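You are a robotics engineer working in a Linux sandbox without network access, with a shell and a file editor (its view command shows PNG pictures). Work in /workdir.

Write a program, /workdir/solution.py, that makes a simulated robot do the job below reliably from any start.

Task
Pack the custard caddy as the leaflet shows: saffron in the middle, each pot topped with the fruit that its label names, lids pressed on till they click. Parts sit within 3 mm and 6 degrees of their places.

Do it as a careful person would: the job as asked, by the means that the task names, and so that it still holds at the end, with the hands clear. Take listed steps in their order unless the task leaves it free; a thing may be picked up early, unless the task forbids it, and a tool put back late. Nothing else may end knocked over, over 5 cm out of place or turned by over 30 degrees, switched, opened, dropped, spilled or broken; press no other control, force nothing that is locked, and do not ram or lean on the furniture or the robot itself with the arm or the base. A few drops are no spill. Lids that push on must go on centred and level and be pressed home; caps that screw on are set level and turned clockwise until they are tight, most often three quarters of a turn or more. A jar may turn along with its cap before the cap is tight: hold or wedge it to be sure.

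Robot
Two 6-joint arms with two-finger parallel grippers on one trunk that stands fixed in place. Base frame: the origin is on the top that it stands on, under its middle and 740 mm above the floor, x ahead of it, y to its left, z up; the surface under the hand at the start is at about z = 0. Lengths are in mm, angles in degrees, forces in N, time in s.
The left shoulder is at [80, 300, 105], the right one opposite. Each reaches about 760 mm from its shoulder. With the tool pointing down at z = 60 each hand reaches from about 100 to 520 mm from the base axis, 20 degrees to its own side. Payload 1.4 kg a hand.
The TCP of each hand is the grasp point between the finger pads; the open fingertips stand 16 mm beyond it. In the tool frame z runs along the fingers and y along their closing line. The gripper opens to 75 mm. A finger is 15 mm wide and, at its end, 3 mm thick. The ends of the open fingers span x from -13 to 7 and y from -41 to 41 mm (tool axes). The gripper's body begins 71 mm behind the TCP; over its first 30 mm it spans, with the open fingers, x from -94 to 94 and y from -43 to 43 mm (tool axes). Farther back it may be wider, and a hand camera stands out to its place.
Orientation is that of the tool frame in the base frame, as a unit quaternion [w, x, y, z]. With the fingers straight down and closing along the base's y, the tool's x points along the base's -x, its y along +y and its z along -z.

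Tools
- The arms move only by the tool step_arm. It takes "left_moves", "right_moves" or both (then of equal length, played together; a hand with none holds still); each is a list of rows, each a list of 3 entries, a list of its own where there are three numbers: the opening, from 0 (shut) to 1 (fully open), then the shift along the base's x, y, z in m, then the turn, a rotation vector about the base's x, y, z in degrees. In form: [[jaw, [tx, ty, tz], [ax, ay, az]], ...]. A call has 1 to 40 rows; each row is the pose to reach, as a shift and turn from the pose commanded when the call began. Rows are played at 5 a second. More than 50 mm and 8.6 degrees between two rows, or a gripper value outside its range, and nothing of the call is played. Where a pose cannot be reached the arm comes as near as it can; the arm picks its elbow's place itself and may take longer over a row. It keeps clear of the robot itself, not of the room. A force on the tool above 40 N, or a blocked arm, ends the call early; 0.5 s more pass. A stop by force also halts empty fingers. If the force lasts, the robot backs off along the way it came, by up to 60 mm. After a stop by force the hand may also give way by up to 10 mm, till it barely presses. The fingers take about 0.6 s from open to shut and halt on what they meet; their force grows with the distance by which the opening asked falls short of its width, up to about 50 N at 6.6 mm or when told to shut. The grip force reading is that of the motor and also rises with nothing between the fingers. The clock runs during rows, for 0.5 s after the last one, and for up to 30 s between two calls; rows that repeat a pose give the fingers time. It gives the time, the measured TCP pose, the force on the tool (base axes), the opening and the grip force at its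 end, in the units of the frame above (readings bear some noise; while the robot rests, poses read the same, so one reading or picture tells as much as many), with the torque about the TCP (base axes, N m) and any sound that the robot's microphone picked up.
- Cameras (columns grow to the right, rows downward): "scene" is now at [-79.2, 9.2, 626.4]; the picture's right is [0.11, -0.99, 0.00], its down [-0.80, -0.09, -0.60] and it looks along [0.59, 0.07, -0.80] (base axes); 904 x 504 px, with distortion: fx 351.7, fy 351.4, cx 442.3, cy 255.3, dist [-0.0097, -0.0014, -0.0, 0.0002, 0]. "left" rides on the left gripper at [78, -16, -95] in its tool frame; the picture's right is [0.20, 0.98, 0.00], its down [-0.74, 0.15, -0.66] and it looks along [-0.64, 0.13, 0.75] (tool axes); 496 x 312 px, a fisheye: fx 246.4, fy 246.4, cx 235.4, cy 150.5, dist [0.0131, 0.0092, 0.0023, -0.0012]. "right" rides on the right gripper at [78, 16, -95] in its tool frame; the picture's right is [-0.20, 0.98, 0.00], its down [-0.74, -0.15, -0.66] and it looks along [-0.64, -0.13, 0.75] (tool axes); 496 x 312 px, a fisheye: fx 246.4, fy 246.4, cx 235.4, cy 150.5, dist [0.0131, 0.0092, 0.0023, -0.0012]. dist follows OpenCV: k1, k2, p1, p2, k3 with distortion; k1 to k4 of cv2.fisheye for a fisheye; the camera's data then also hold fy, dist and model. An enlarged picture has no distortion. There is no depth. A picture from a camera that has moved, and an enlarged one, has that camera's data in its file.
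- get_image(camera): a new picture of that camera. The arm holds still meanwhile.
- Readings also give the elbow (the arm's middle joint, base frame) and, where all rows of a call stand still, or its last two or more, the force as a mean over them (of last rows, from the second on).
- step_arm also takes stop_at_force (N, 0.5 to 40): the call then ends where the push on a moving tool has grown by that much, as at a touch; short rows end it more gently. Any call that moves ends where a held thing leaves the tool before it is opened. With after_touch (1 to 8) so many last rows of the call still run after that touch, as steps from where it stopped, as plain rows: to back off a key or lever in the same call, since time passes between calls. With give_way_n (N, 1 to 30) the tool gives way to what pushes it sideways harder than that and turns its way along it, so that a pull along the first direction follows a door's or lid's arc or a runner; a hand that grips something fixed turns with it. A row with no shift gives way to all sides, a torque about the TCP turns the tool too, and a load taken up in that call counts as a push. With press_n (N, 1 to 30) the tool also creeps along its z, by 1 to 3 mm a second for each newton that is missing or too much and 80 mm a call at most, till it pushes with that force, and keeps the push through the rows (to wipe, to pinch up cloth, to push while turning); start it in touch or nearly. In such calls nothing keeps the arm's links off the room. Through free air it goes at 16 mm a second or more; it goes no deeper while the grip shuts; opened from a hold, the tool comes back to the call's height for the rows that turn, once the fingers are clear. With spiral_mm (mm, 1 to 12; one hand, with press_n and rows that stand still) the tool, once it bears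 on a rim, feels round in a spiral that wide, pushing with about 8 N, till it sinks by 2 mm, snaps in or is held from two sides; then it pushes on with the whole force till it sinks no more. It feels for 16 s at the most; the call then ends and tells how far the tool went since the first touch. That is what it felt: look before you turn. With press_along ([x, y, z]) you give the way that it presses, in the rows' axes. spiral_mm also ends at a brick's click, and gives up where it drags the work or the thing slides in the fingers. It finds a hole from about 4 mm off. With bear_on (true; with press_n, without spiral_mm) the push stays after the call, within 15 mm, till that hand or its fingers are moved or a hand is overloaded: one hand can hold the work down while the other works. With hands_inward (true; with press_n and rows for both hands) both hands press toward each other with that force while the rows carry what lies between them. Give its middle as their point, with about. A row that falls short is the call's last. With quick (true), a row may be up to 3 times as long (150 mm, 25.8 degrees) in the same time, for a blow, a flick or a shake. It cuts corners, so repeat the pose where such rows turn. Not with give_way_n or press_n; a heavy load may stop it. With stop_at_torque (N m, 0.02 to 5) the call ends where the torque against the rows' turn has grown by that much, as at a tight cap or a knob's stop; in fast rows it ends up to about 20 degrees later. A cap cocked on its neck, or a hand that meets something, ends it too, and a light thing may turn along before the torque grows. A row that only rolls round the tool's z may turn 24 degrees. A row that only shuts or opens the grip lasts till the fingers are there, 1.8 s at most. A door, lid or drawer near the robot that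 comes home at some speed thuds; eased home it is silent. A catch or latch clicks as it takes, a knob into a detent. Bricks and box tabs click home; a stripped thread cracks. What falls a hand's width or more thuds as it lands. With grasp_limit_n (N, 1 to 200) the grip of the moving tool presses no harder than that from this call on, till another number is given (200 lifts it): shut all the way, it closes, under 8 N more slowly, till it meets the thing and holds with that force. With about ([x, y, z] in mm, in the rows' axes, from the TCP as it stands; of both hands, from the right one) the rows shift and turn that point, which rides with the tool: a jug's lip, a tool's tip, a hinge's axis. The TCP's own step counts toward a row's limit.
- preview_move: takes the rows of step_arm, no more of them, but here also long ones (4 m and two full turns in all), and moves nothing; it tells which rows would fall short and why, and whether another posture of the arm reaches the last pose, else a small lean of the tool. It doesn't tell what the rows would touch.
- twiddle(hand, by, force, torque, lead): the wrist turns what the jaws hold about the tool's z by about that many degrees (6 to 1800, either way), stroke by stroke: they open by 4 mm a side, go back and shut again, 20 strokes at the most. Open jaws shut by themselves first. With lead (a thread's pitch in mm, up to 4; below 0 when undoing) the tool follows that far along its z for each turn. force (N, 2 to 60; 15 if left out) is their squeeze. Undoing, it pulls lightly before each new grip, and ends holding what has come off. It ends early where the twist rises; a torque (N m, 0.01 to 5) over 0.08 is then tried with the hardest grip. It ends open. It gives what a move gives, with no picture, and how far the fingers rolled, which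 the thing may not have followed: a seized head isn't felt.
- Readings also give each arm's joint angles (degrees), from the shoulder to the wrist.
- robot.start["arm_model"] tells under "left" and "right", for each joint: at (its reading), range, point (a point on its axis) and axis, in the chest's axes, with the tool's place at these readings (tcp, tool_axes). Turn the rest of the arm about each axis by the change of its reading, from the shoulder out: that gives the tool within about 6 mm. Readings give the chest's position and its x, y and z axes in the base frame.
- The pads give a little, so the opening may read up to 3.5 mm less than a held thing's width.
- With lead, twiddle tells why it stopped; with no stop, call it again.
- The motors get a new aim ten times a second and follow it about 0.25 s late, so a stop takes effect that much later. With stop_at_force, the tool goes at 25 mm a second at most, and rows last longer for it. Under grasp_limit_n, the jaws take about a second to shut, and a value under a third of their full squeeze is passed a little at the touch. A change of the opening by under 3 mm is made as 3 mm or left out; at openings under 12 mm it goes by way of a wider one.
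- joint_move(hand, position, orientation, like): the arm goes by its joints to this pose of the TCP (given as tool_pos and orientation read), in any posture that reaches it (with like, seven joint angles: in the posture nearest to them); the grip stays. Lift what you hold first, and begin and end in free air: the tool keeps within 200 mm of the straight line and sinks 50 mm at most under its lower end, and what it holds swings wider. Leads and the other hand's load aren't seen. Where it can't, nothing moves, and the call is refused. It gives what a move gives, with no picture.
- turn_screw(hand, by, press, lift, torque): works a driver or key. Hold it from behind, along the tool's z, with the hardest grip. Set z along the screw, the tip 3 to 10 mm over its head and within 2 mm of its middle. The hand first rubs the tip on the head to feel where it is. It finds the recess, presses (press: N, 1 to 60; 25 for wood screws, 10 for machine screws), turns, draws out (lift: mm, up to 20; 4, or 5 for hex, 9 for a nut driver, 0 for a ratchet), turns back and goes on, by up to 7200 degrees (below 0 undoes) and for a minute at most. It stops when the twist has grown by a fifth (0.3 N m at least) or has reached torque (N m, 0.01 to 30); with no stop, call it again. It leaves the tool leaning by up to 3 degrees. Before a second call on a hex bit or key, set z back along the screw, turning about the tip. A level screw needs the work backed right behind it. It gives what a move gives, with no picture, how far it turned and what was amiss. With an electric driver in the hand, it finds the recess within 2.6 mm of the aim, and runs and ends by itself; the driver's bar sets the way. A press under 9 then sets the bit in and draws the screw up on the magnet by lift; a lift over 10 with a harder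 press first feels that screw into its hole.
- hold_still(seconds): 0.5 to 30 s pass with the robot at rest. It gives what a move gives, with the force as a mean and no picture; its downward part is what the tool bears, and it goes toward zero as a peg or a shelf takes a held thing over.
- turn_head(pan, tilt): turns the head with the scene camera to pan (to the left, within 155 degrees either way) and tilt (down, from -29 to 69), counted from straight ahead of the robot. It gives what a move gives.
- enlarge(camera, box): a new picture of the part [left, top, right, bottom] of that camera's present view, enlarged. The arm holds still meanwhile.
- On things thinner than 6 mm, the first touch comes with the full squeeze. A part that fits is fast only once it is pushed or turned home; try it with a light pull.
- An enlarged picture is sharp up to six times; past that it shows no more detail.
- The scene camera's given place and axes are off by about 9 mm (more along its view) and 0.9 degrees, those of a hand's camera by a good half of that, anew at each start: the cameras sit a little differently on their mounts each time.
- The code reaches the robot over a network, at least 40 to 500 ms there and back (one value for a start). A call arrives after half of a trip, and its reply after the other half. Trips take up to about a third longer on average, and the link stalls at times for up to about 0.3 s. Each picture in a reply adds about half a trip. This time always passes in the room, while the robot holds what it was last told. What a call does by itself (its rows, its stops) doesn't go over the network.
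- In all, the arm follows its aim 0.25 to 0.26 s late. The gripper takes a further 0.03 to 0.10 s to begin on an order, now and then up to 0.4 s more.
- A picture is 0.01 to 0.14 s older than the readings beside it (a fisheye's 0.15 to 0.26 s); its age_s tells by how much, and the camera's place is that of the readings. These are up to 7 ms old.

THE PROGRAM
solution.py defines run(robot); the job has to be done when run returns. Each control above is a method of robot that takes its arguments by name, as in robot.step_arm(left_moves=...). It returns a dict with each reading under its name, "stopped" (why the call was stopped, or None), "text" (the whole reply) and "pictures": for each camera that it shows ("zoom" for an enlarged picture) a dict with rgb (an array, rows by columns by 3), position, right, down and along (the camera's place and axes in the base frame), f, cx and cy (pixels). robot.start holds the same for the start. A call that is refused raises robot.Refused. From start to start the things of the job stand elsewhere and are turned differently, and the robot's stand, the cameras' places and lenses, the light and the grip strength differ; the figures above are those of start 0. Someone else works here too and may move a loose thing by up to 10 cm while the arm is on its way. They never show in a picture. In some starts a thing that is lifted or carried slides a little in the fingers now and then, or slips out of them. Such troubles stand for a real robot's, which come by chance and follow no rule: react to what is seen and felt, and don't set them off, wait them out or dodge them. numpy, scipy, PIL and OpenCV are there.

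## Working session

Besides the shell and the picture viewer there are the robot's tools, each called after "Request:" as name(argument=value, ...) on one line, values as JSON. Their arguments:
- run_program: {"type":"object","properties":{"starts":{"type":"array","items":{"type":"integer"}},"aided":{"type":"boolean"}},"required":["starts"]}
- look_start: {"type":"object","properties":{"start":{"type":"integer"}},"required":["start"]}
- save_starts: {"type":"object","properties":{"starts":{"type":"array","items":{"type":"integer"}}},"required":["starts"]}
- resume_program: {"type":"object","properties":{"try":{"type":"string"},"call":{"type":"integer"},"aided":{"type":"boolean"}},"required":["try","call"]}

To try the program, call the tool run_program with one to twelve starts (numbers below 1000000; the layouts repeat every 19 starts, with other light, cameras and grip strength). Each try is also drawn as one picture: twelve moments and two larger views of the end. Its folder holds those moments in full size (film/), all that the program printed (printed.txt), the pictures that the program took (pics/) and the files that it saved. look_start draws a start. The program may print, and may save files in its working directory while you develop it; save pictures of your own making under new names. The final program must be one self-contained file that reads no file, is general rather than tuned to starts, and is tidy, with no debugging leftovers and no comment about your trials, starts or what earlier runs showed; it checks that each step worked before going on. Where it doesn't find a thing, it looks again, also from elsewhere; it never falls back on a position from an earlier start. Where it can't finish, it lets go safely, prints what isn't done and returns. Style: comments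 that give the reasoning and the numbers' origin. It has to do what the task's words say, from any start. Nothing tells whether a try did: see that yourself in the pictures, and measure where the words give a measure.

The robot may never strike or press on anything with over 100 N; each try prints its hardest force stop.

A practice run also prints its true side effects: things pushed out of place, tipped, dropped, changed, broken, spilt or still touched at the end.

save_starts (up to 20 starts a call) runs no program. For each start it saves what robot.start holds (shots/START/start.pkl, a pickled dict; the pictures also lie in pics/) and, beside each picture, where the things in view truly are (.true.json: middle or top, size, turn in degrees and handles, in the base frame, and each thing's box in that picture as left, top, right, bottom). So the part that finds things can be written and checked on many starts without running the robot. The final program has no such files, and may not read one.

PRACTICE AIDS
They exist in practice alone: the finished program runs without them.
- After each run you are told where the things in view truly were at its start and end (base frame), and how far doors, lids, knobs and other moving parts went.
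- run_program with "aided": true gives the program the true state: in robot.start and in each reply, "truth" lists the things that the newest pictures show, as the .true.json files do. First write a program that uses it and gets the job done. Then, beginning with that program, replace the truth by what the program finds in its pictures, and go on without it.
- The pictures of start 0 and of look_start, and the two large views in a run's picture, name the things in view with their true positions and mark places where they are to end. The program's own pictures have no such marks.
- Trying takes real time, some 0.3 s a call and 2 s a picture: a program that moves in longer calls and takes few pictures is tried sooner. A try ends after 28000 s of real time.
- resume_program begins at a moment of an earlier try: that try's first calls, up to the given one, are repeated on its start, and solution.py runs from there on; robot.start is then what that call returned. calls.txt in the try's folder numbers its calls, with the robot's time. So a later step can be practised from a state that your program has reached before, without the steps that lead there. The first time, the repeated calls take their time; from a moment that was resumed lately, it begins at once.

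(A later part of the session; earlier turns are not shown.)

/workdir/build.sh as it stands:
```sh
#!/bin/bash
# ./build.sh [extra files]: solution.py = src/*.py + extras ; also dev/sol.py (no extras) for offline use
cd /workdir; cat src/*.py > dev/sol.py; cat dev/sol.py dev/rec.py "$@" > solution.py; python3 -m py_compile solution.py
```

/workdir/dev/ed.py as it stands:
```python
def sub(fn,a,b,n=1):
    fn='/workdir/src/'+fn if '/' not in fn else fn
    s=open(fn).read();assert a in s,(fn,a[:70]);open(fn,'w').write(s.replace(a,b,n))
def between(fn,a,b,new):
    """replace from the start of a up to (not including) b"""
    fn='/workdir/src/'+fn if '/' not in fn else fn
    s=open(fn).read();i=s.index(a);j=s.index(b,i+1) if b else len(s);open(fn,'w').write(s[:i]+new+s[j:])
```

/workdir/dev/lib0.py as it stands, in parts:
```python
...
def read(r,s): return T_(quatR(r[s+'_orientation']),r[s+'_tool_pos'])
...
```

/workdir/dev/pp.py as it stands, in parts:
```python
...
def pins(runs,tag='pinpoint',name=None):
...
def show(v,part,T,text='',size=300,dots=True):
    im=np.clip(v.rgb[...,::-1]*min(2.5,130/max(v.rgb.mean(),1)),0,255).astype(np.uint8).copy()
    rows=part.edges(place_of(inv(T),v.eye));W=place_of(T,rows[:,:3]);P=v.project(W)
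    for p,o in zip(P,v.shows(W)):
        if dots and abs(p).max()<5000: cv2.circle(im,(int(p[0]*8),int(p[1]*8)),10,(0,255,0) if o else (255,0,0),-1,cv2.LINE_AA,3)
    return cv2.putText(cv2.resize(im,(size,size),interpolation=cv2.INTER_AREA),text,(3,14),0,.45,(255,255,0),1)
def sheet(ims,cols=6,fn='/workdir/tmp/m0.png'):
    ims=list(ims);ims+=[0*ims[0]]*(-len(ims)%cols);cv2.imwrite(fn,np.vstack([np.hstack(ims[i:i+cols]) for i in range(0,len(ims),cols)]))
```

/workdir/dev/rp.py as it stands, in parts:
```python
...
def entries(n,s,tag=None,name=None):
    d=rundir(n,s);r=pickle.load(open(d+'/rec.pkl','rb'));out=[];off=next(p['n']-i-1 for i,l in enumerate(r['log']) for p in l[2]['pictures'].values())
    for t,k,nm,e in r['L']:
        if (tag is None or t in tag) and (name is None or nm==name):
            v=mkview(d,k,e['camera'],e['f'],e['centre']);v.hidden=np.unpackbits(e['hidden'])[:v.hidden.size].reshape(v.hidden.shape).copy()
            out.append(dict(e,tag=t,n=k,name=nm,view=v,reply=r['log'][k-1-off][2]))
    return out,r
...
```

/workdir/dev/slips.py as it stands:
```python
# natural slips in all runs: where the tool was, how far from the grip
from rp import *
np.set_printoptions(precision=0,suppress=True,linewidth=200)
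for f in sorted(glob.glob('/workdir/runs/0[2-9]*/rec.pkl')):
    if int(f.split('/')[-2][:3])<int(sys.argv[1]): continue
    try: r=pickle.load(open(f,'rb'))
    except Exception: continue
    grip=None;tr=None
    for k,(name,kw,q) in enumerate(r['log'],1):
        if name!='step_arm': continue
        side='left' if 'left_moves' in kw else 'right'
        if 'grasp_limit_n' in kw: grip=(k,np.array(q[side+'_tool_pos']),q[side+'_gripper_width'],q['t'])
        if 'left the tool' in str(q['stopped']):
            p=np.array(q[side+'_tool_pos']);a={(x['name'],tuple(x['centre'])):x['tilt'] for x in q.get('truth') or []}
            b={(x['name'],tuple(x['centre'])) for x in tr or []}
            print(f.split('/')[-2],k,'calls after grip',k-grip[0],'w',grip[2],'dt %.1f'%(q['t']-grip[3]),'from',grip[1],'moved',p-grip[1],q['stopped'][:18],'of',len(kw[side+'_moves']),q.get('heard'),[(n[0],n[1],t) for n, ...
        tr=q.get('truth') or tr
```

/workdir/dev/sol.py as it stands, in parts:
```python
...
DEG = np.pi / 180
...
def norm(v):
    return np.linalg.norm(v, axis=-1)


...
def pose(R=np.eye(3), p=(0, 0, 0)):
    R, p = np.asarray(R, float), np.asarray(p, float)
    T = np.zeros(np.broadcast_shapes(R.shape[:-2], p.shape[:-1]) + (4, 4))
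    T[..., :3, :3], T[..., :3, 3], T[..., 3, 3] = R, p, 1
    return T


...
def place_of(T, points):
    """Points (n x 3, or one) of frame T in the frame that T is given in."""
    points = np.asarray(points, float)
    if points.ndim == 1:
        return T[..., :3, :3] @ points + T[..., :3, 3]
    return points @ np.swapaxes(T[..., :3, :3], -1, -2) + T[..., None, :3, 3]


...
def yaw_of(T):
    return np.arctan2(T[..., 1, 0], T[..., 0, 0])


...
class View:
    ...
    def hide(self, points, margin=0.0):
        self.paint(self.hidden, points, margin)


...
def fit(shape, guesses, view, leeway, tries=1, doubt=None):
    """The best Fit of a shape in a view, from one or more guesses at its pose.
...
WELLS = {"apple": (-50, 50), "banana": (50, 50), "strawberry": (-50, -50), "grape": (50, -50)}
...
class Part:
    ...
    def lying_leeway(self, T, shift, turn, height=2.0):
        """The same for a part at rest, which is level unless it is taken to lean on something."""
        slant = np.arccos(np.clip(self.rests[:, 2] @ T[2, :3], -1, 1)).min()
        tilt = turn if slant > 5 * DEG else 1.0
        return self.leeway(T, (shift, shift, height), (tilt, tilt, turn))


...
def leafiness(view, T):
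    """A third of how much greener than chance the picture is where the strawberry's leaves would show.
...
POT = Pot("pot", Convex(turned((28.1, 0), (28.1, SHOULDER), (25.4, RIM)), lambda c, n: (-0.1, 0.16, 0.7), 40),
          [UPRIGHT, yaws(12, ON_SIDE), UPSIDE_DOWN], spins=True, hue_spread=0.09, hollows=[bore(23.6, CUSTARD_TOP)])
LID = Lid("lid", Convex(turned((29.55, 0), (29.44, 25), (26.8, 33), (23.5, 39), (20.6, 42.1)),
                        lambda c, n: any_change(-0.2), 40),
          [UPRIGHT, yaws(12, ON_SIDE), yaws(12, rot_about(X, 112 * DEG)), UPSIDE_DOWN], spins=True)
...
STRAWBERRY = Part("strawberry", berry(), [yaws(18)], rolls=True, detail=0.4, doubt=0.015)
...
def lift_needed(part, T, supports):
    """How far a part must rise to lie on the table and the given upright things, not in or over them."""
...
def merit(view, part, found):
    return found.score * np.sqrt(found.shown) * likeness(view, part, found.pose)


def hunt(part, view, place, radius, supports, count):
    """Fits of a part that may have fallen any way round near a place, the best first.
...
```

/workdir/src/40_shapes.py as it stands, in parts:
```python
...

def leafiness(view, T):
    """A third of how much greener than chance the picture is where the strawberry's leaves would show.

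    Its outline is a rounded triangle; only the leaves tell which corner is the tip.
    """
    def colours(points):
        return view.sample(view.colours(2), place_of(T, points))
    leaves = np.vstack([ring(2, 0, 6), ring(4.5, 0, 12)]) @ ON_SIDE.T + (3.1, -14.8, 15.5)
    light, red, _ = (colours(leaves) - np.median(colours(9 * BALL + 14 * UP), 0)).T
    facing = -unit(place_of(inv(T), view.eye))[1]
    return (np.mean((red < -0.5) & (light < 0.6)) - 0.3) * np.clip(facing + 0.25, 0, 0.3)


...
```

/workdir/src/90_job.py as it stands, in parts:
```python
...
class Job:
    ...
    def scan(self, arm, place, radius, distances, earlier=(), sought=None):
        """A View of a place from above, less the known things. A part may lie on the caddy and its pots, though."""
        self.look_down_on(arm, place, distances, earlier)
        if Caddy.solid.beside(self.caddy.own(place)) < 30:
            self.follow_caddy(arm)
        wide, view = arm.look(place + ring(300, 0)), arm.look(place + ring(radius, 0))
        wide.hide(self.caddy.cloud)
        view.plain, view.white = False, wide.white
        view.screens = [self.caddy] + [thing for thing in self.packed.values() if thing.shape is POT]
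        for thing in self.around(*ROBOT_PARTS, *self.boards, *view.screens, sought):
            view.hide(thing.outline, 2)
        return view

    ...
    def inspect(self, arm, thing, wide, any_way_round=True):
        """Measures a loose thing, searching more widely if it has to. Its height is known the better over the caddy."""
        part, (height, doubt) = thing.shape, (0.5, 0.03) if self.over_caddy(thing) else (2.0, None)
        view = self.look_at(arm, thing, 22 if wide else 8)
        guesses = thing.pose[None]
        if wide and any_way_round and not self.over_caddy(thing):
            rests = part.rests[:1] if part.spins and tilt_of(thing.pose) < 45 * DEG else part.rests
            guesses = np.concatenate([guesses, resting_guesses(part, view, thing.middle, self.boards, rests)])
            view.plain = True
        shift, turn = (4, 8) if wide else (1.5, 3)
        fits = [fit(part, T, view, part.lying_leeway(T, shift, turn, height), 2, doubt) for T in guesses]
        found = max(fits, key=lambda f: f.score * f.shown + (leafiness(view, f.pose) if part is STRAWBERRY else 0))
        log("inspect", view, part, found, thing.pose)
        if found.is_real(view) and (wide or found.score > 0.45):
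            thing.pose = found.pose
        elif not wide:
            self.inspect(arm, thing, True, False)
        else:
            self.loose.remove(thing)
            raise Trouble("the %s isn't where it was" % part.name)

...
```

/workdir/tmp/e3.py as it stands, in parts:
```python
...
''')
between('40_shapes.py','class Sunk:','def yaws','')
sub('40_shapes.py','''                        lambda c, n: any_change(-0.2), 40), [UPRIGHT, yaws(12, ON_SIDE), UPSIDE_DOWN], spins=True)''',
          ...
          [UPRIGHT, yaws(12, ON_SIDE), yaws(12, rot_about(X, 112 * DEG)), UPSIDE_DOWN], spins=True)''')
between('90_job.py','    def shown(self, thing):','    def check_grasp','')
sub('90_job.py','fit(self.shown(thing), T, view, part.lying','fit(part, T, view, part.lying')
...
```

```bash
cd /workdir/dev && cat > sb1.py <<'E'
# strawberry heading from the wide looks: per view and accumulated
from rp import *
def wrap(a): return (a+180)%360-180
for n in (30,32,37):
  for d in sorted(glob.glob('/workdir/runs/%03d_start*'%n)):
    s=int(d.split('start')[-1]);E,r=entries(n,s,('inspect','in hand'),'strawberry')
    E=E[:next((i for i,e in enumerate(E) if e['tag']=='in hand'),len(E))]
    if not E: continue
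    true=None
    for nm,kw,q in r['log'][:E[0]['n']]:
        for x in q.get('truth') or []:
            if x['name']=='ripe strawberry': true=x['yaw']
    if true is None: continue
    votes=0;out=['survey %4.0f'%wrap(yaw_of(E[0]['guess'])/DEG-true)]
    for e in E:
        v=e['view'];part=STRAWBERRY;v.plain=True
        T0=e['pose'];mid=place_of(T0,part.solid.middle)
        G=pose(part.rests,mid-part.rests@part.solid.middle)
        F=[fit(part,T,v,part.lying_leeway(T,4,8,2),2) for T in G]
        a=np.array([f.score*f.shown for f in F]);b=np.array([leafiness(v,f.pose) for f in F]);votes=votes+a+b
        y=np.array([wrap(yaw_of(f.pose)/DEG-true) for f in F]);ok=abs(y)<25
        out.append('[%4.0f %4.0f m%.2f l%.2f]'%(y[np.argmax(a+b)],y[np.argmax(votes)],(a+b)[ok].max(initial=0)-(a+b)[~ok].max(),b[ok].max(initial=-9)))
    print(n,s,*out,flush=True)
E
timeout 560 python3 sb1.py
```

```text
30 1 survey   -3 [ 125  125 m-0.02 l0.02] [ 126  126 m-0.09 l-0.00] [  -2  130 m0.09 l-0.00] [  -1   -1 m0.02 l0.01] [   0    3 m0.01 l0.00]
30 12 survey    0 [  -2   -2 m0.24 l0.19] [  -2   -2 m0.22 l0.21] [ 139   12 m-0.02 l0.18]
30 13 survey   -0 [   0    0 m0.26 l0.21] [   4    4 m0.23 l0.16] [  12    8 m0.09 l0.13]
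30 14 survey    0 [  -1   -1 m0.22 l0.21] [   5    5 m0.24 l0.19] [   8    6 m0.10 l0.16]
30 15 survey   -3 [  -1   -1 m0.31 l0.21] [  -1    9 m0.22 l0.21] [  -8   -8 m0.17 l0.21]
30 16 survey   -2 [  -3   -3 m0.16 l-0.00] [  -5   -7 m0.09 l-0.00] [ -64   -8 m-0.00 l-0.00]
30 17 survey   -2 [  -1   -1 m0.02 l-0.00] [  93   -3 m-0.01 l-0.00] [  11    2 m0.05 l-0.00]
30 18 survey   -3 [  -1   -1 m0.22 l0.19] [  -2   -1 m0.26 l0.19] [  -3   -3 m0.13 l0.19]
30 24 survey   -0 [   1    1 m0.00 l-0.00] [  -6   -6 m0.09 l-0.00] [-117    4 m-0.07 l-0.00]
30 28 survey    5 [  -1   -1 m0.03 l0.01] [   1    1 m0.20 l0.07] [   3    0 m0.12 l0.12]
30 8 survey    0 [-128 -128 m-0.06 l-0.02] [  14 -129 m0.00 l-0.00] [-128 -128 m-0.08 l-0.02] [-123 -123 m-0.03 l-0.00] [  -8    0 m0.05 l-0.00]
32 213 survey   -2 [   1    1 m0.09 l0.01] [  -3   -3 m0.10 l0.00] [ 134   11 m-0.07 l0.00]
32 214 survey   -2 [  -0   -0 m0.07 l-0.00] [  -2   -2 m0.10 l-0.00] [-117   -3 m-0.04 l-0.00]
32 215 survey   -0 [  -3   -3 m0.03 l-0.01] [   5    5 m0.01 l-0.02] [   1    0 m0.17 l0.04]
32 216 survey   -1 [-131 -131 m-0.07 l0.19] [   2    2 m0.14 l-0.00] [-122  -12 m-0.03 l0.00] [  -6  -10 m0.07 l-0.00]
32 217 survey    4 [-125 -125 m-0.02 l0.01] [-131 -131 m-0.04 l-0.00] [  -2 -136 m0.02 l-0.00] [-128 -130 m-0.00 l-0.00]
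32 218 survey    2 [  -5   -5 m0.14 l0.21] [  -4   -9 m0.08 l0.08] [  28  -21 m-0.05 l0.00]
32 219 survey   -1 [  -1   -1 m0.29 l0.19] [   2    2 m0.23 l0.19] [   5    7 m0.06 l0.18] [   5    5 m0.08 l0.18]
32 220 survey   -0 [-126 -126 m-0.08 l-0.04] [  -1    3 m0.14 l-0.00] [  -5   -2 m0.07 l-0.00]
32 221 survey    0 [  -2   -2 m0.24 l0.19] [   2    2 m0.19 l0.21] [  14    6 m0.00 l0.19]
32 222 survey -127 [   1    1 m0.19 l0.18] [   2    2 m0.26 l0.21] [   3    3 m0.23 l0.18] [  -1   11 m0.16 l0.21]
32 224 survey   -1 [  -1   -1 m0.36 l0.17] [  -3   -3 m0.32 l0.16] [  -2   -2 m0.21 l0.21]
37 226 survey   -3 [   1    1 m0.04 l-0.00] [  -3   -2 m0.07 l-0.00] [  -9   -9 m0.11 l-0.00]
37 228 survey    1 [  10   10 m0.22 l0.21] [   6    5 m0.22 l0.19] [   0    0 m0.04 l0.16]
37 229 survey   -1 [  -0   -0 m0.17 l0.10] [   1    1 m0.09 l0.10] [-177   -5 m-0.13 l0.02]
37 230 survey   -0 [   0    0 m0.14 l0.18] [   4   -0 m0.14 l0.16] [   0    2 m0.02 l0.13]
37 231 survey   -0 [-126 -126 m-0.04 l-0.04] [   8    8 m0.09 l-0.00] [   6    7 m0.10 l-0.00] [   5    5 m0.11 l-0.00]
37 232 survey   -1 [  -0   -0 m0.10 l0.01] [  -4   -3 m0.09 l0.01] [ 137    4 m-0.03 l0.00]
37 233 survey    4 [   5    5 m0.10 l0.13] [-130   -5 m-0.08 l0.01] [  -5   -6 m0.02 l-0.01]
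37 234 survey   -1 [-132 -132 m-0.00 l-0.01] [-126 -126 m-0.00 l-0.02] [  -1   -1 m0.16 l0.01]
37 235 survey   -1 [  -2   -2 m0.14 l0.16] [   1    1 m0.23 l0.21] [   0   13 m0.23 l0.21]
```

```bash
cd /workdir/dev && python3 - <<'E'
from ed import *
sub('90_job.py','''        found = max(fits, key=lambda f: f.score * f.shown + (leafiness(view, f.pose) if part is STRAWBERRY else 0))
''','''        found = max(fits, key=lambda f: f.score * f.shown + (part is STRAWBERRY and tip_merit(view, f.pose, thing.pose)))
''')
between('40_shapes.py','def leafiness','    def colours','''def tip_merit(view, T, earlier):
    """What speaks for the strawberry's heading, as an addition to its fit's score.

    Its outline is a rounded triangle, and from near a wrong corner may fit better by 0.1. So
    the earlier heading holds, unless green shows where the leaves would be (worth up to 0.2).
    """
''')
sub('40_shapes.py','''    return (np.mean((red < -0.5) & (light < 0.6)) - 0.3) * np.clip(facing + 0.25, 0, 0.3)
''','''    green = np.mean((red < -0.5) & (light < 0.6))
    return (green - 0.3) * np.clip(facing + 0.25, 0, 0.3) + 0.08 * T[:3, 1] @ earlier[:3, 1]
''')
E
cd /workdir; grep -n leafiness src/*.py; ./build.sh dev/trace.py; cat dev/pp3.py; cat dev/pp.py
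```

```text
# replay the search's hunt offline on 'fallen' views: rank of the true thing
from pp import *
import collections
names=sys.argv[2].split(',');seen=collections.Counter()
for e in pins([int(x) for x in sys.argv[1].split(',')],'fallen',name=names):
    part=e['part'];v=e['views'][0];near=[(p,t) for p,t in e['truths'] if norm((p-e['place'])[:2])<135 and not any(norm(s.middle-p)<12 for s in v.screens if s.shape is part)]
    key=(part.name,e['id'].split(':')[0],tuple(tuple((p/20).round()) for p,t in near));seen[key]+=1
    if seen[key]>2 or not near or (len(sys.argv)>3 and not e['id'].startswith(sys.argv[3])): continue
    old=v.screens;v.screens=[t for t in old if t.shape is Caddy or (t.shape is POT and any(norm(t.middle-s.middle)<3 for s in e['sup']))]
    for t in old:
        if t not in v.screens: v.hide(t.outline,2)
    t0=time.time();L=hunt(part,v,e['place'],130,e['sup'],1200 if part is LID else 400);tried=[];out=''
    for f in L:
        m=place_of(f.pose,part.solid.middle)
        if len(tried)==4: break
        if all(norm(m-x)>25 for x in tried): tried.append(m);out+=' %.2f(off %.0f t%.0f)'%(merit(v,part,f),min(norm(m-p) for p,t in near),tilt_of(f.pose)/DEG)
    print(part.name,e['id'],[(p.round().tolist(),t) for p,t in near],'%.0fs'%(time.time()-t0),out,flush=True)
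from rp import *
import glob,os
def unpack(d,e):
    v=mkview(d,e['n'],e['camera'],e['f'],e['centre']);v.hidden=np.unpackbits(e['hidden'])[:v.hidden.size].reshape(v.hidden.shape).copy()
    v.plain=False;v.white=e['white'];v.screens=[Thing(SH[n],T) for n,T in e['screens']];return v
def pins(runs,tag='pinpoint',name=None):
    for n in runs:
        for d in sorted(glob.glob('/workdir/runs/%03d_start*'%n)):
            if not os.path.exists(d+'/rec.pkl'): continue
            r=pickle.load(open(d+'/rec.pkl','rb'))
            for t,k,nm,e in r['L']:
                if t==tag and (name is None or nm in name):
                    part=PARTS[nm];m=place_of(e['pose'],part.solid.middle);off=min([norm(p-m) for p,_ in e['truths']]+[999])
                    yield dict(e,id='%d_%s:%d'%(n,d.split('start')[1],k),part=part,views=[unpack(d,v) for v in e['views']],off=off,sup=[Thing(SH[a],T) for a,T in e['supports']],n=k)
def show(v,part,T,text='',size=300,dots=True):
    im=np.clip(v.rgb[...,::-1]*min(2.5,130/max(v.rgb.mean(),1)),0,255).astype(np.uint8).copy()
    rows=part.edges(place_of(inv(T),v.eye));W=place_of(T,rows[:,:3]);P=v.project(W)
    for p,o in zip(P,v.shows(W)):
        if dots and abs(p).max()<5000: cv2.circle(im,(int(p[0]*8),int(p[1]*8)),10,(0,255,0) if o else (255,0,0),-1,cv2.LINE_AA,3)
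    return cv2.putText(cv2.resize(im,(size,size),interpolation=cv2.INTER_AREA),text,(3,14),0,.45,(255,255,0),1)
def sheet(ims,cols=6,fn='/workdir/tmp/m0.png'):
    ims=list(ims);ims+=[0*ims[0]]*(-len(ims)%cols);cv2.imwrite(fn,np.vstack([np.hstack(ims[i:i+cols]) for i in range(0,len(ims),cols)]))
```

```bash
cd /workdir; cat src/80_plan.py src/35_solids.py
```

```text
# ---------------------------------------------------------------------------
# Choosing a hand, a grip and where to set a part down. Costs have no unit; an
# easy carry costs about 4.
# ---------------------------------------------------------------------------

FINGERTIP = 16.5
# How far back from a grip the hand looks at a part, and how far it rises afterwards.
LOOK_FAR, LOOK_NEAR, LIFT = 95.0, 48.0, 40.0
RELAY_COST = 9.0
HEADINGS, LEANS = np.arange(0, 360, 15), np.arange(-180, 180, 7.5)
# On the table a part may be let go this far from level (degrees): all of them then rock back.
TILTS = np.arange(-4, 5) * 7.5


def backed(tool, distance):
    return tool @ pose(p=-distance * UP)


def tilt_cost(degrees):
    return (degrees / 7.5) ** 2


def effort(model, tools, opening, things, taking=False, strict=True, least_room=1.2):
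    """A cost for each tool pose, infinite where the hand can't work.

    It grows with the lean of the hand, with the slope of the closing line, near the joints'
    limits and near other things. The hand leaves straight up; when `taking` it comes in along
    its fingers. Plans are `strict`, which leaves a reserve for how the grip turns out.
    """
    shape, tools = tools.shape[:-2], tools.reshape(-1, 4, 4)
    cost = np.full(len(tools), np.inf)
    lean, slope = np.pi - tilt_of(tools), abs(np.arcsin(tools[:, 2, 1]))
    k = np.flatnonzero((lean < (53 if strict else 65) * DEG) & (slope < 37 * DEG))
    if len(k):
        way = [tools[k], shifted(tools[k], 20 * UP), shifted(tools[k], LIFT * UP)]
        way = np.array(way + [backed(tools[k], d) for d in (20, LOOK_NEAR) if taking])
        slack = model.slack(way).min(0) + (0 if strict else 3 * DEG)
        k, way, slack = k[slack > 0], way[:, slack > 0], slack[slack > 0]
    if len(k):
        points = hand_points(opening, model.mount)
        room = np.minimum(clearance(way, points, things), own_room(model, way, points)).min(0)
        cost[k] = np.where(room > least_room, (lean[k] / (24 * DEG)) ** 2 + (slope[k] / (12 * DEG)) ** 2
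                           + 3 * np.exp(-slack / (7 * DEG)) + 8 * np.exp(-room / 3.5), np.inf)
    return cost.reshape(shape)


class Hold:
    """A way to hold a part, with its grips (tool poses in the part's frame) by heading and lean.

    The fingers close on `width` with `force`, around the point `height` up the part's axis,
    and their tips reach `reach` past it. They come in `spare` wider than the part, and open by
    `play` to let it go, `drop` above its seat.
    """

    def __init__(self, part, spare, raised, least_room, width, force, height, reach, play, drop, headings=HEADINGS):
        self.width, self.force, self.play, self.drop, self.least_room = width, force, play, drop, least_room
        self.height, self.opening = height, min(width + spare, FULL_OPENING)
        # The banana is so soft that the fingers would run past their force limit; 5 mm of squeeze is 4 N.
        self.shut = width - 5 if part is BANANA else 0
        self.allowed = np.isin(HEADINGS, headings)
        axes = tool_axes(HEADINGS[:, None] * DEG, LEANS * DEG)
        # From the side the part is gripped about its middle, from below as far past that.
        middle = part.solid.middle[2]
        point = (middle + (height + raised - middle) * np.cos(LEANS * DEG))[:, None] * UP
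        self.grips = pose(axes, point - (FINGERTIP - reach) * axes[..., 2])

    def taking(self, model, T, things):
        cost = np.full(self.grips.shape[:2], np.inf)
        cost[self.allowed] = effort(model, T @ self.grips[self.allowed], self.opening, things,
                                    taking=True, least_room=self.least_room)
        return cost

    def leaving(self, model, goal, things):
        tools = shifted(goal.pose, self.drop * UP * goal.final) @ self.grips
        cost = effort(model, tools, self.width + self.play, things)
        if goal.any_spin:
            cost = np.broadcast_to(cost.min(0), cost.shape)
        if not goal.final:
            cost = np.min([np.roll(cost, round(tilt / 7.5), 1) + tilt_cost(tilt) for tilt in TILTS], 0)
        return cost


def holds(part, *sizes):
    """The usual hold first; for tight places, fingers nearly shut, higher up, and at last brushing."""
    return [Hold(part, *fit_in, *sizes)
            for fit_in in ((20, 0, 1.2), (8, 0, 1.2), (8, 3, 1.2), (8, 6, 1.2), (6, 3, -1.5))]


# Fruit dents from 7 N on, and at 15 N a lid goes 3 mm out of round. The apple is best taken by its
# flat ends; across, only friction holds it. Pots and tin are pushed a little past their seats,
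# which the soft arm takes up.
#                     width, force, height, reach, play, drop
HOLDS = {TIN: holds(TIN, 36, 20, 33, 7, 12, -1.5),
         POT: holds(POT, 56, 20, 37, 12, 12, -1.5),
         LID: holds(LID, 59, 4, 16, 10, 10, 2.5),
         BANANA: holds(BANANA, 29, 3, 10, 4.5, 4.5, 1.5),
         GRAPE: holds(GRAPE, 23, 3, 11, 5.5, 7, 1),
         STRAWBERRY: holds(STRAWBERRY, 30, 3, 14.5, 5.5, 5, 1),
         APPLE: sorted(holds(APPLE, 36, 3, 11.5, 3, 6, 5, (90, 270)) + holds(APPLE, 22, 3, 7, 3, 7, 1.5, (0, 180)),
                       key=lambda hold: hold.least_room < 0)}


class Goal:
    """Where a part is to be left: its seat if `final`, else a stop on the way."""

    def __init__(self, T, any_spin, final=False):
        self.pose, self.any_spin, self.final = T, any_spin, final


class Move:
    """One carry; its cost includes that of the carries that have to follow."""

    def __init__(self, cost=np.inf, arm=None, hold=None, grip=None, goal=None):
        self.cost, self.arm, self.hold, self.grip, self.goal = cost, arm, hold, grip, goal

    def __lt__(self, other):
        return self.cost < other.cost


def free_spots(things, near):
    """A few flat places with room for a part and a hand, the nearest first."""
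    x, y = grid(np.arange(180.0, 481, 15), np.arange(-480.0, 481, 15))
    spots, room = np.stack([x, y, 0 * x], 1), np.full(len(x), np.inf)
    for thing in things:
        if thing.shape is Board:
            beyond = Board.solid.beside(thing.own(spots))
            spots[beyond < 0, 2] = 2 * Board.solid.half[2]
            room = np.minimum(room, abs(beyond) + 20)
        else:
            room = np.minimum(room, thing.distance(spots + 5 * UP))
    chosen = []
    for k in np.argsort(norm(spots - near) + 3 * np.maximum(75 - room, 0)):
        if room[k] > 52 and len(chosen) < 6 and all(norm(spots[k] - s) > 90 for s in chosen):
            chosen.append(spots[k])
    return chosen


def plan(arms, thing, hold, seat, things):
    """The best next Move that brings a thing to its seat, or nearer to that.

    Set down on the way, a part can be stood up, turned, gripped anew or handed to the other
    arm. Where it can't be stood up at once, it is first laid on its side in a better direction.
    """
    part, options = thing.shape, []

    def offer(goal, further):
        options.append((goal, [further + hold.leaving(arm.model, goal, things) for arm in arms]))

    def taking(T):
        return [hold.taking(arm.model, T, things) for arm in arms]

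    def best(costs):
        totals = [(a + b, arm, goal) for goal, leaving in options for a, b, arm in zip(costs, leaving, arms)]
        total, arm, goal = min(totals, key=lambda t: t[0].min())
        return Move(total.min(), arm, hold, hold.grips.reshape(-1, 4, 4)[np.argmin(total)], goal)

    # Of grips that are about as good, the one nearest to how the hand stands is taken.
    first = [cost + 0.5 * norm(step_between(arm.tool, thing.pose @ hold.grips)[..., 3:])
             for cost, arm in zip(taking(thing.pose), arms)]
    if np.min(first) == np.inf:
        return Move()
    offer(seat, 0.0)
    spots = free_spots(things, (thing.middle + 2 * seat.pose[:3, 3]) / 3)
    stages = [(UPRIGHT[None] if seat.any_spin else yaws(8), RELAY_COST + 3)]
    if tilt_of(thing.pose) > 45 * DEG:
        stages.append((yaws(8, ON_SIDE), np.inf))
    for attitudes, good_enough in stages:
        if best(first).cost < good_enough:
            break
        for stop in [T for spot in spots for T in resting(part, attitudes, spot)]:
            further = RELAY_COST + best(taking(stop)).cost
            if further + 1 < best(first).cost:
                offer(Goal(stop, seat.any_spin), further)
    return best(first)


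def way_to_leave(model, load, goal, things):
    """The pose in which to leave a held part at a goal, given how it sits in the fingers."""
    part, hold = load.thing.shape, load.hold
    spins = np.arange(0, 360, 5) if goal.any_spin else np.array([0] if goal.final else [-10, 0, 10])
    poses, more = goal.pose @ pose(rot_about(UP, spins * DEG)), 0.0
    if not goal.final:
        lowest = place_of(goal.pose, part.hull.cloud)[:, 2].min()
        spot = np.r_[place_of(goal.pose, part.solid.middle)[:2], lowest]
        closing = (poses @ inv(load.grasp))[:, :3, 1]
        poses = resting(part, rot(TILTS[:, None, None] * DEG * closing) @ poses[:, :3, :3], spot)
        more = tilt_cost(TILTS)[:, None]
    # If the fingers come down on the caddy a little early, the part slides in the rest of the way.
    tools = shifted(poses, max(hold.drop, 3) * UP * goal.final) @ inv(load.grasp)
    cost = more + effort(model, tools, hold.width + hold.play, things, strict=False, least_room=-1.5)
    return poses.reshape(-1, 4, 4)[np.argmin(cost)] if cost.min() < np.inf else None


# ---------------------------------------------------------------------------
# Solids, for keeping clear of things and for knowing what hides what.
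# ---------------------------------------------------------------------------

def ring(radius, z, count=24):
    angle = np.arange(count) * 2 * np.pi / count
    return np.stack([radius * np.cos(angle), radius * np.sin(angle), z + 0 * angle], 1)


def turned(*profile, count=48):
    """Points on a body of revolution, from (radius, z) pairs."""
    return np.vstack([ring(radius, z, count) for radius, z in profile])


def block(low, high, spacing):
    """Points all over the surface of a box."""
    axes = [np.linspace(a, b, 1 + int(np.ceil((b - a) / spacing))) for a, b in zip(low, high)]
    points = np.stack(grid(*axes), 1)
    return points[np.any((points == low) | (points == high), 1)]


class Prism:
    """An upright box, or with `rounded` a cylinder, between two corners, less its `hollows`."""

    def __init__(self, low, high, rounded=False, hollows=()):
        low, high = np.array(low, float), np.array(high, float)
        self.middle, self.half, self.hollows = (low + high) / 2, (high - low) / 2, hollows
        self.radius = self.half[:2].min() if rounded else 0.0
        self.core = self.half[:2] - self.radius
        corners = np.stack(grid([-1, 1], [-1, 1], [-1, 1]), 1) * np.r_[self.core, self.half[2]]
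        self.cloud = np.unique((self.middle + corners[:, None] + ring(self.radius, 0, 16)).reshape(-1, 3), axis=0)

    def beside(self, points):
        """Signed distance from its outline as seen from above."""
        flat = abs(points[..., :2] - self.middle[:2]) - self.core
        return norm(np.maximum(flat, 0)) + np.minimum(flat.max(-1), 0) - self.radius

    def distance(self, points):
        """Signed distance from the surface, negative inside."""
        side, end = self.beside(points), abs(points[..., 2] - self.middle[2]) - self.half[2]
        distance = np.hypot(np.maximum(side, 0), np.maximum(end, 0)) + np.minimum(np.maximum(side, end), 0)
        for hollow in self.hollows:
            distance = np.maximum(distance, -hollow.distance(points))
        return distance

    def top(self, points):
        """The height at which it bears things at these places; within 2 mm of an edge they slip off."""
        height = np.where(self.beside(points) < -2, self.middle[2] + self.half[2], -np.inf)
        for hollow in self.hollows:
            height = np.where(hollow.beside(points) < 2, hollow.middle[2] - hollow.half[2], height)
        return height


def bore(radius, floor, x=0, y=0):
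    return Prism((x - radius, y - radius, floor), (x + radius, y + radius, 500), rounded=True)


# A finger's sections as measured in the hand's pictures: z, back x, front x, thickness.
FINGER = np.array([[16.5, -7, 6, 3], [3, -18, 6.5, 5], [-12, -31, 7, 7.5], [-35, -52, 8, 17], [-60, -70, 11, 28]])
# The gripper's body lies behind the fingers; the wrist's motors follow it up to 270 mm from the TCP.
BODY = np.vstack([block((-94, -45, -180), (12, 45, -71), 28), block((-84, -40, -270), (-4, 40, -215), 45)])
CAMERA_CASE = block((-15, -15, -28), (15, 15, 4), 16)


def finger_points(opening):
    points = []
    for z in (16.5, 13, 9.5, 6, 1, -5, -12, -23, -35, -48, -60):
        back, front, thickness = (np.interp(-z, -FINGER[:, 0], column) for column in FINGER[:, 1:].T)
        x, y, side = grid(np.linspace(back, front, 2 + int((front - back) / 12)), [0, thickness], [-1, 1])
        points.append(np.stack([x, side * (opening / 2 + y), z + 0 * x], 1))
    return np.vstack(points)


def hand_points(opening, mount):
    return np.vstack([finger_points(opening), BODY, place_of(mount, CAMERA_CASE)])
```

```bash
cd /workdir/dev; timeout 550 python3 pp3.py 36,37 pot; python3 slips.py 25 2>&1 | tail -20
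```

```text
pot 37_226:172 [([353.0, 57.0, 56.0], 0)] 19s  0.64(off 2 t0) 0.48(off 98 t31) 0.40(off 23 t24) 0.35(off 88 t23)
pot 37_228:208 [([306.0, 93.0, 46.0], 66)] 19s  0.54(off 123 t32) 0.51(off 87 t21) 0.49(off 22 t15) 0.42(off 101 t2)
pot 37_228:246 [([303.0, 95.0, 46.0], 31)] 15s  0.50(off 87 t136) 0.39(off 114 t153) 0.34(off 3 t16) 0.33(off 77 t9)
pot 37_229:236 [([275.0, -60.0, 47.0], 36)] 19s  0.51(off 88 t30) 0.49(off 107 t150) 0.45(off 6 t111) 0.42(off 74 t32)
pot 37_230:112 [([385.0, -61.0, 44.0], 17)] 17s  0.57(off 6 t20) 0.29(off 24 t50) 0.28(off 33 t22) 0.16(off 30 t79)
pot 37_230:176 [([344.0, 78.0, 56.0], 0)] 15s  0.63(off 7 t30) 0.49(off 121 t33) 0.30(off 32 t129) 0.23(off 32 t145)
pot 37_231:108 [([446.0, 90.0, 56.0], 0)] 17s  0.60(off 2 t0) 0.53(off 38 t25) 0.16(off 28 t118) 0.15(off 56 t117)
pot 37_231:197 [([352.0, 68.0, 56.0], 0)] 19s  0.66(off 1 t0) 0.44(off 98 t36) 0.36(off 58 t162) 0.35(off 30 t45)
pot 37_235:195 [([348.0, 94.0, 49.0], 36)] 17s  0.58(off 84 t24) 0.52(off 26 t20) 0.39(off 3 t65) 0.29(off 92 t24)
pot 37_235:203 [([347.0, 95.0, 48.0], 36)] 14s  0.58(off 85 t24) 0.51(off 25 t18) 0.40(off 3 t66) 0.37(off 94 t28)
031_start212 96 calls after grip 0 w 0.0 dt 0.0 from [396.  48.  67.] moved [0. 0. 0.] stopped in row 4 ( of 4 None [('saffron tin', (416.0, 64.0, 29.0), 90)]
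032_start213 122 calls after grip 3 w 55.2 dt 5.5 from [318. 219.  49.] moved [ 38. -84.  76.] stopped in row 7 ( of 21 None [('custard pot', (348.0, 173.0, 37.0), 0)]
032_start217 190 calls after grip 0 w 24.1 dt 0.0 from [229. 226.  25.] moved [0. 0. 0.] stopped in row 4 ( of 4 None [('banana slice', (234.0, 221.0, 13.0), 25)]
032_start218 284 calls after grip 0 w 24.0 dt 0.0 from [392. -43.  76.] moved [0. 0. 0.] stopped in row 4 ( of 4 None []
032_start218 310 calls after grip 1 w 24.0 dt 1.1 from [392. -44.  80.] moved [-1.  0.  1.] stopped in row 1 ( of 8 None [('banana slice', (393.0, -37.0, 64.0), 0)]
032_start219 311 calls after grip 0 w 23.0 dt 0.0 from [235. 536.  32.] moved [0. 0. 0.] stopped in row 4 ( of 4 None []
032_start221 412 calls after grip 0 w 23.8 dt 0.0 from [380.  42.  79.] moved [0. 0. 0.] stopped in row 4 ( of 4 None []
032_start223 267 calls after grip 6 w 26.1 dt 17.2 from [459. 167.  24.] moved [-256.  -13.    3.] stopped in row 6 ( of 6 None [('banana slice', (200.0, 149.0, 8.0), 180)]
032_start223 328 calls after grip 1 w 27.5 dt 1.6 from [324.  90.  48.] moved [ 2. -5. 31.] stopped in row 6 ( of 8 None [('banana slice', (329.0, 88.0, 67.0), 2)]
033_start224 303 calls after grip 0 w 21.9 dt 0.0 from [259. 268.  34.] moved [0. 0. 0.] stopped in row 4 ( of 4 None []
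033_start224 306 calls after grip 0 w 22.5 dt 0.0 from [259. 268.  34.] moved [0. 0. 0.] stopped in row 3 ( of 4 None []
033_start224 315 calls after grip 0 w 23.7 dt 0.0 from [259. 267.  34.] moved [0. 0. 0.] stopped in row 3 ( of 4 None []
037_start228 230 calls after grip 1 w 55.4 dt 2.6 from [315.  76.  64.] moved [-2.  0. 42.] stopped in row 8 ( of 8 None [('custard pot', (320.0, 74.0, 47.0), 31)]
037_start228 544 calls after grip 0 w 24.1 dt 0.0 from [234. 214.  29.] moved [0. 0. 0.] stopped in row 4 ( of 4 None []
037_start230 395 calls after grip 0 w 24.0 dt 0.0 from [382. -78.  82.] moved [0. 0. 0.] stopped in row 4 ( of 4 None [('custard pot', (387.0, -67.0, 38.0), 0)]
037_start232 757 calls after grip 1 w 60.1 dt 1.3 from [182. -71.  43.] moved [ 3. -1. 19.] stopped in row 4 ( of 8 None [('custard pot', (180.0, -79.0, 32.0), 1)]
037_start232 758 calls after grip 2 w 60.1 dt 3.5 from [182. -71.  43.] moved [ 4. -1. 51.] stopped in row 6 ( of 13 None [('custard pot', (186.0, -77.0, 27.0), 0)]
037_start233 363 calls after grip 0 w 23.6 dt 0.0 from [250. 298.  29.] moved [0. 0. 0.] stopped in row 4 ( of 4 None [('banana slice', (254.0, 296.0, 18.0), 1)]
037_start233 397 calls after grip 0 w 23.8 dt 0.0 from [379.  54.  57.] moved [0. 0. 0.] stopped in row 4 ( of 4 None [('banana slice', (380.0, 49.0, 38.0), 0)]
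037_start235 607 calls after grip 5 w 58.2 dt 11.8 from [259. 104.  58.] moved [ 12. 158.   1.] stopped in row 7 ( of 7 None [('custard pot', (269.0, 257.0, 37.0), 0)]
```

```bash
cd /workdir/dev; cat > pp4.py <<'E'
from pp import *
ims=[];want=sys.argv[2].split(',');done=set()
for e in pins([37],'fallen',name=[sys.argv[1]]):
    if e['id'][3:] not in want or e['id'] in done: continue
    done.add(e['id']);part=e['part'];v=e['views'][0]
    old=v.screens;v.screens=[t for t in old if t.shape is Caddy or (t.shape is POT and any(norm(t.middle-s.middle)<3 for s in e['sup']))]
    for t in old:
        if t not in v.screens: v.hide(t.outline,2)
    L=hunt(part,v,e['place'],130,e['sup'],1200 if part is LID else 400);tried=[]
    for f in L:
        m=place_of(f.pose,part.solid.middle)
        if len(tried)==4: break
        if all(norm(m-x)>25 for x in tried):
            tried.append(m);ims.append(show(v,part,f.pose,'%s %.2f s%.2f sh%.2f off%.0f sunk%.0f'%(e['id'][3:],merit(v,part,f),f.score,f.shown,min(norm(m-p) for p,t in e['truths']),lift_needed(part,f.pose,e['sup'])),420))
sheet(ims,4)
E
python3 pp4.py pot 228:208,228:246,229:236,235:195
```

```text
(no output)
```

View /workdir/tmp/m0.png

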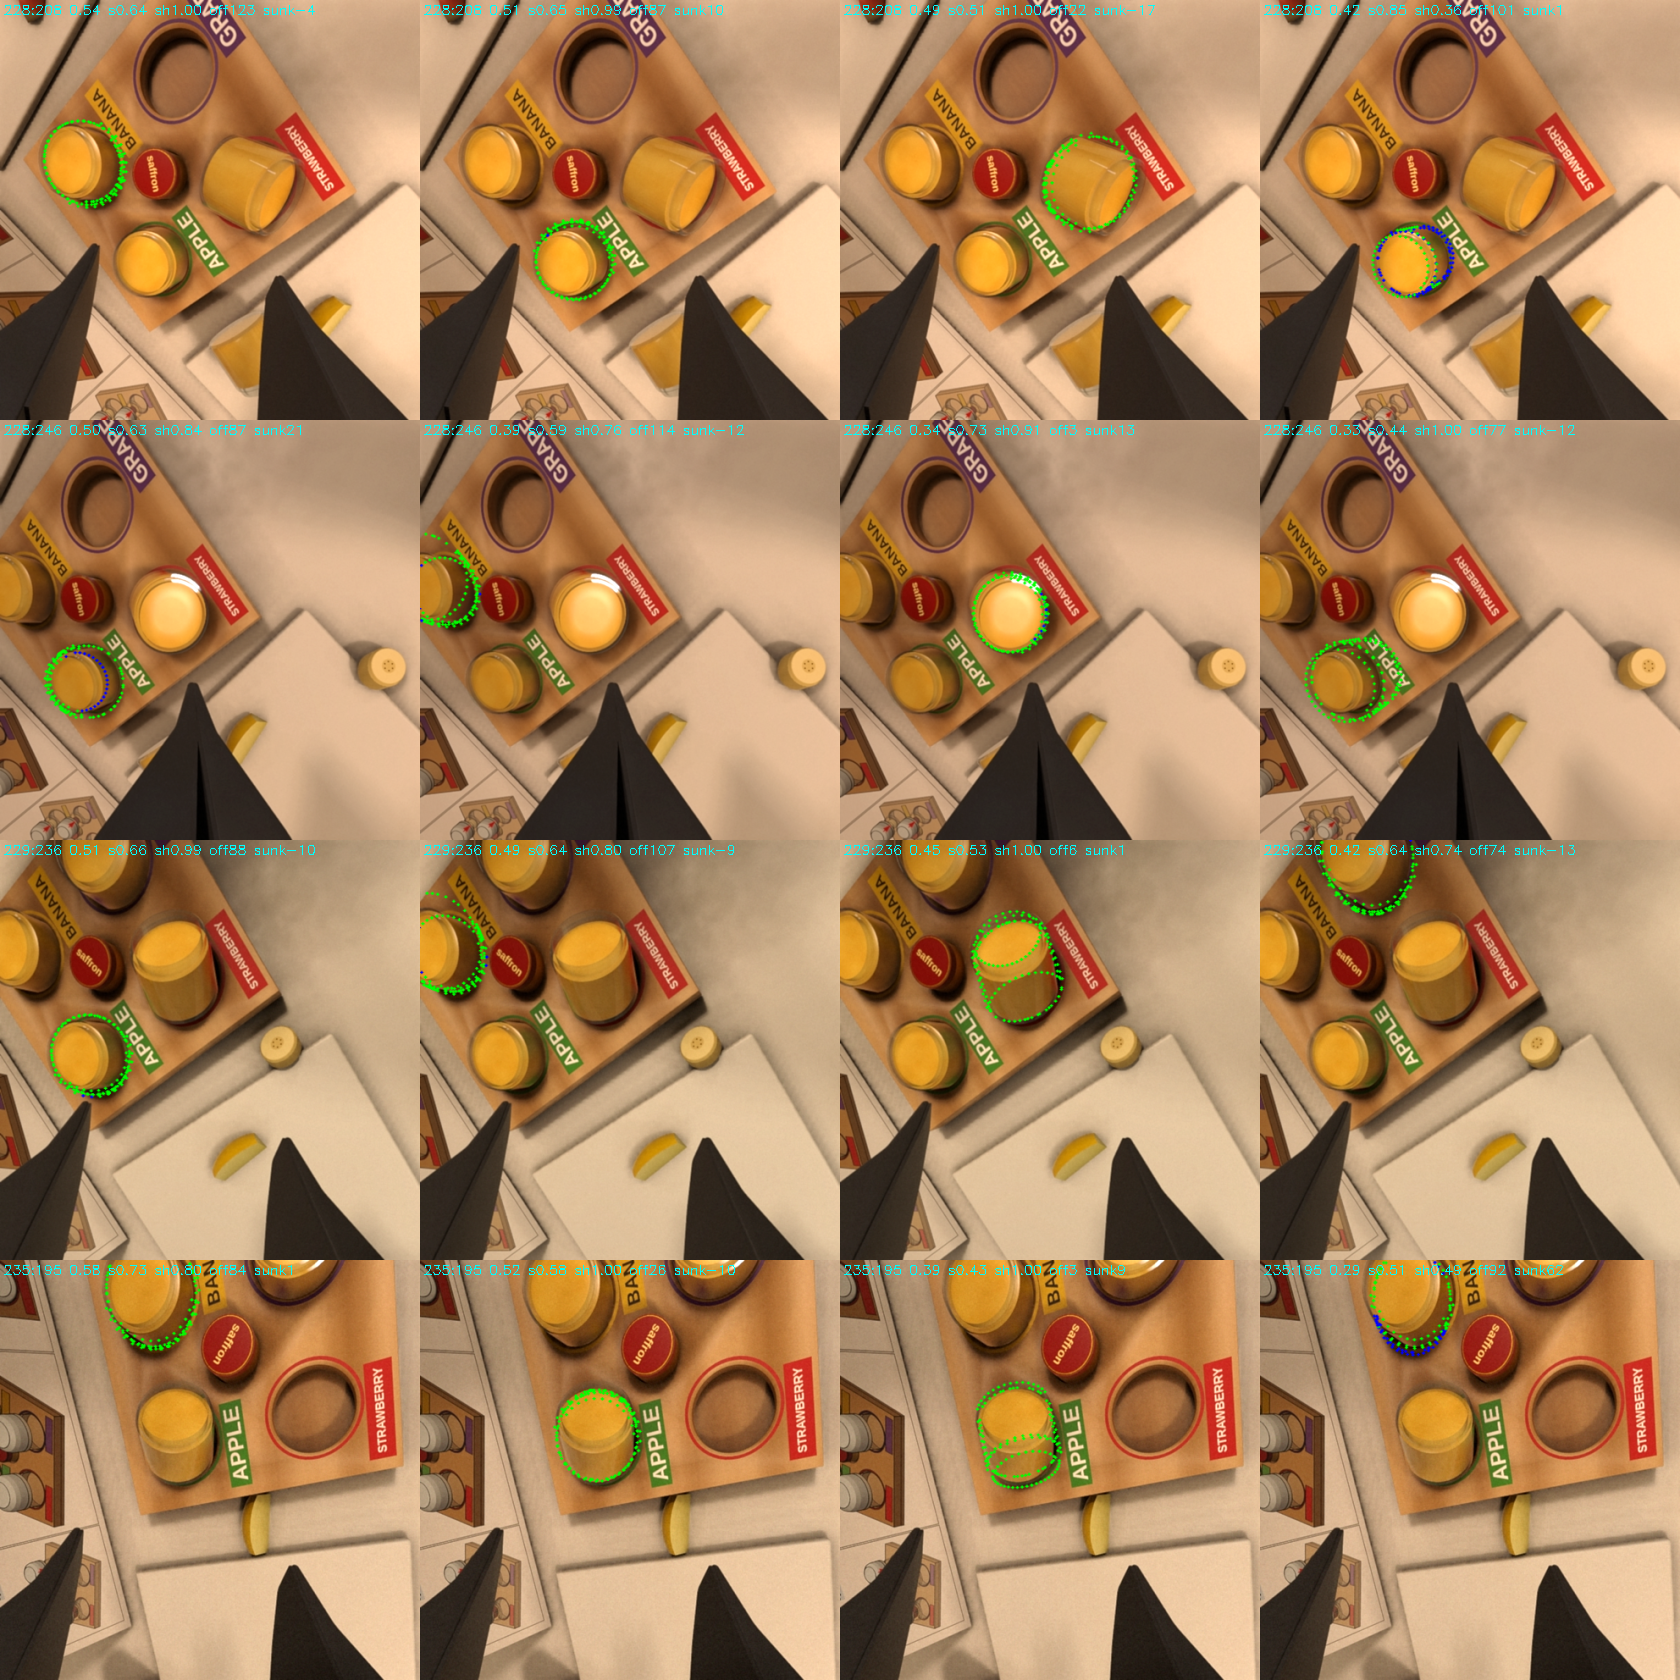

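```bash
cd /workdir/dev; python3 - <<'E'
from ed import *
sub('90_job.py','''        """A View of a place from above, less the known things. A part may lie on the caddy and its pots, though."""
''','''        """A View of a place from above, less the known things.

        A part may lie on the caddy and its pots, though. These are shown unless a pot is still
        to come, for which they would be mistaken.
        """
''')
sub('90_job.py','''        view.screens = [self.caddy] + [thing for thing in self.packed.values() if thing.shape is POT]
''','''        pots = [thing for thing in self.packed.values() if thing.shape is POT]
        view.screens = [self.caddy] + pots * (len(pots) == len(WELLS))
''')
for f in ('pp3.py','pp4.py'):
    s=open(f).read().replace("(t.shape is POT and any(","(t.shape is POT and part is not POT and any(");open(f,'w').write(s)
E
cd ..; ./build.sh dev/trace.py; cd dev; timeout 550 python3 pp3.py 36,37 pot; cat pp2.py
```

```text
pot 37_226:172 [([353.0, 57.0, 56.0], 0)] 14s  0.64(off 2 t0) 0.40(off 23 t24) 0.31(off 29 t44) 0.19(off 31 t176)
pot 37_228:208 [([306.0, 93.0, 46.0], 66)] 17s  0.49(off 22 t15) 0.32(off 123 t84) 0.31(off 7 t22) 0.23(off 23 t6)
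pot 37_228:246 [([303.0, 95.0, 46.0], 31)] 13s  0.34(off 3 t16) 0.22(off 32 t153) 0.14(off 29 t37) 0.14(off 42 t92)
pot 37_229:236 [([275.0, -60.0, 47.0], 36)] 16s  0.45(off 6 t111) 0.21(off 23 t173) 0.18(off 30 t39) 0.14(off 92 t87)
pot 37_230:112 [([385.0, -61.0, 44.0], 17)] 19s  0.57(off 6 t20) 0.29(off 24 t50) 0.28(off 33 t22) 0.16(off 30 t79)
pot 37_230:176 [([344.0, 78.0, 56.0], 0)] 18s  0.63(off 7 t30) 0.30(off 32 t129) 0.25(off 24 t33) 0.23(off 32 t145)
pot 37_231:108 [([446.0, 90.0, 56.0], 0)] 17s  0.60(off 2 t0) 0.53(off 38 t25) 0.16(off 28 t118) 0.15(off 56 t117)
pot 37_231:197 [([352.0, 68.0, 56.0], 0)] 16s  0.59(off 2 t0) 0.48(off 32 t16) 0.19(off 81 t165) 0.15(off 25 t123)
pot 37_235:195 [([348.0, 94.0, 49.0], 36)] 17s  0.52(off 26 t20) 0.39(off 3 t65) 0.24(off 30 t96) 0.22(off 23 t118)
pot 37_235:203 [([347.0, 95.0, 48.0], 36)] 18s  0.51(off 25 t18) 0.40(off 3 t66) 0.23(off 29 t96) 0.22(off 23 t118)
# replay pinpoint offline
from pp import *
import sol,collections
names=sys.argv[2].split(',') if len(sys.argv)>2 else None
class J(Job):
    def __init__(s,e): s.e=e;s.vs=list(e['views']);s.arms=[None,None];s.loose=[];s.fixed=[t for t in e['sup'] if t.shape is Board];s.caddy=[t for t in e['sup'] if t.shape is Caddy][0];s.packed={k:t for k,t in enumerate(e['sup']) if t.shape not in(Board,Caddy)};s.loose=[t for t in s.vs[0].screens if isinstance(t.shape,Part) and not any(norm(t.middle-p.middle)<3 for p in s.packed.values())]
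    def scan(s,*a): return s.vs.pop(0)
seen=collections.Counter()
for e in pins([int(x) for x in sys.argv[1].split(',')],name=names):
    part=e['part'];key=(part.name,e['id'].split(':')[0],tuple((place_of(e['guess'],part.solid.middle)/25).round()));seen[key]+=1
    if seen[key]>1: continue
    j=J(e);th=Thing(part,e['guess']);j.loose.append(th);res={}
    sol.log=lambda tag,*a:res.update(v=a[2],T=a[3])
    j.pinpoint(th);m=place_of(res['T'],part.solid.middle);off,t=min([(norm(p-m),t) for p,t in e['truths']]+[(999,0)])
    print(part.name,'true ' if off<8 else 'FALSE','%.2f'%res['v'],'was %.2f'%e['value'],e['id'],'off %.0f t%.0f/%d'%(off,tilt_of(res['T'])/DEG,t),'lift %.0f'%lift_needed(part,res['T'],e['sup']),m.round(),flush=True)
```

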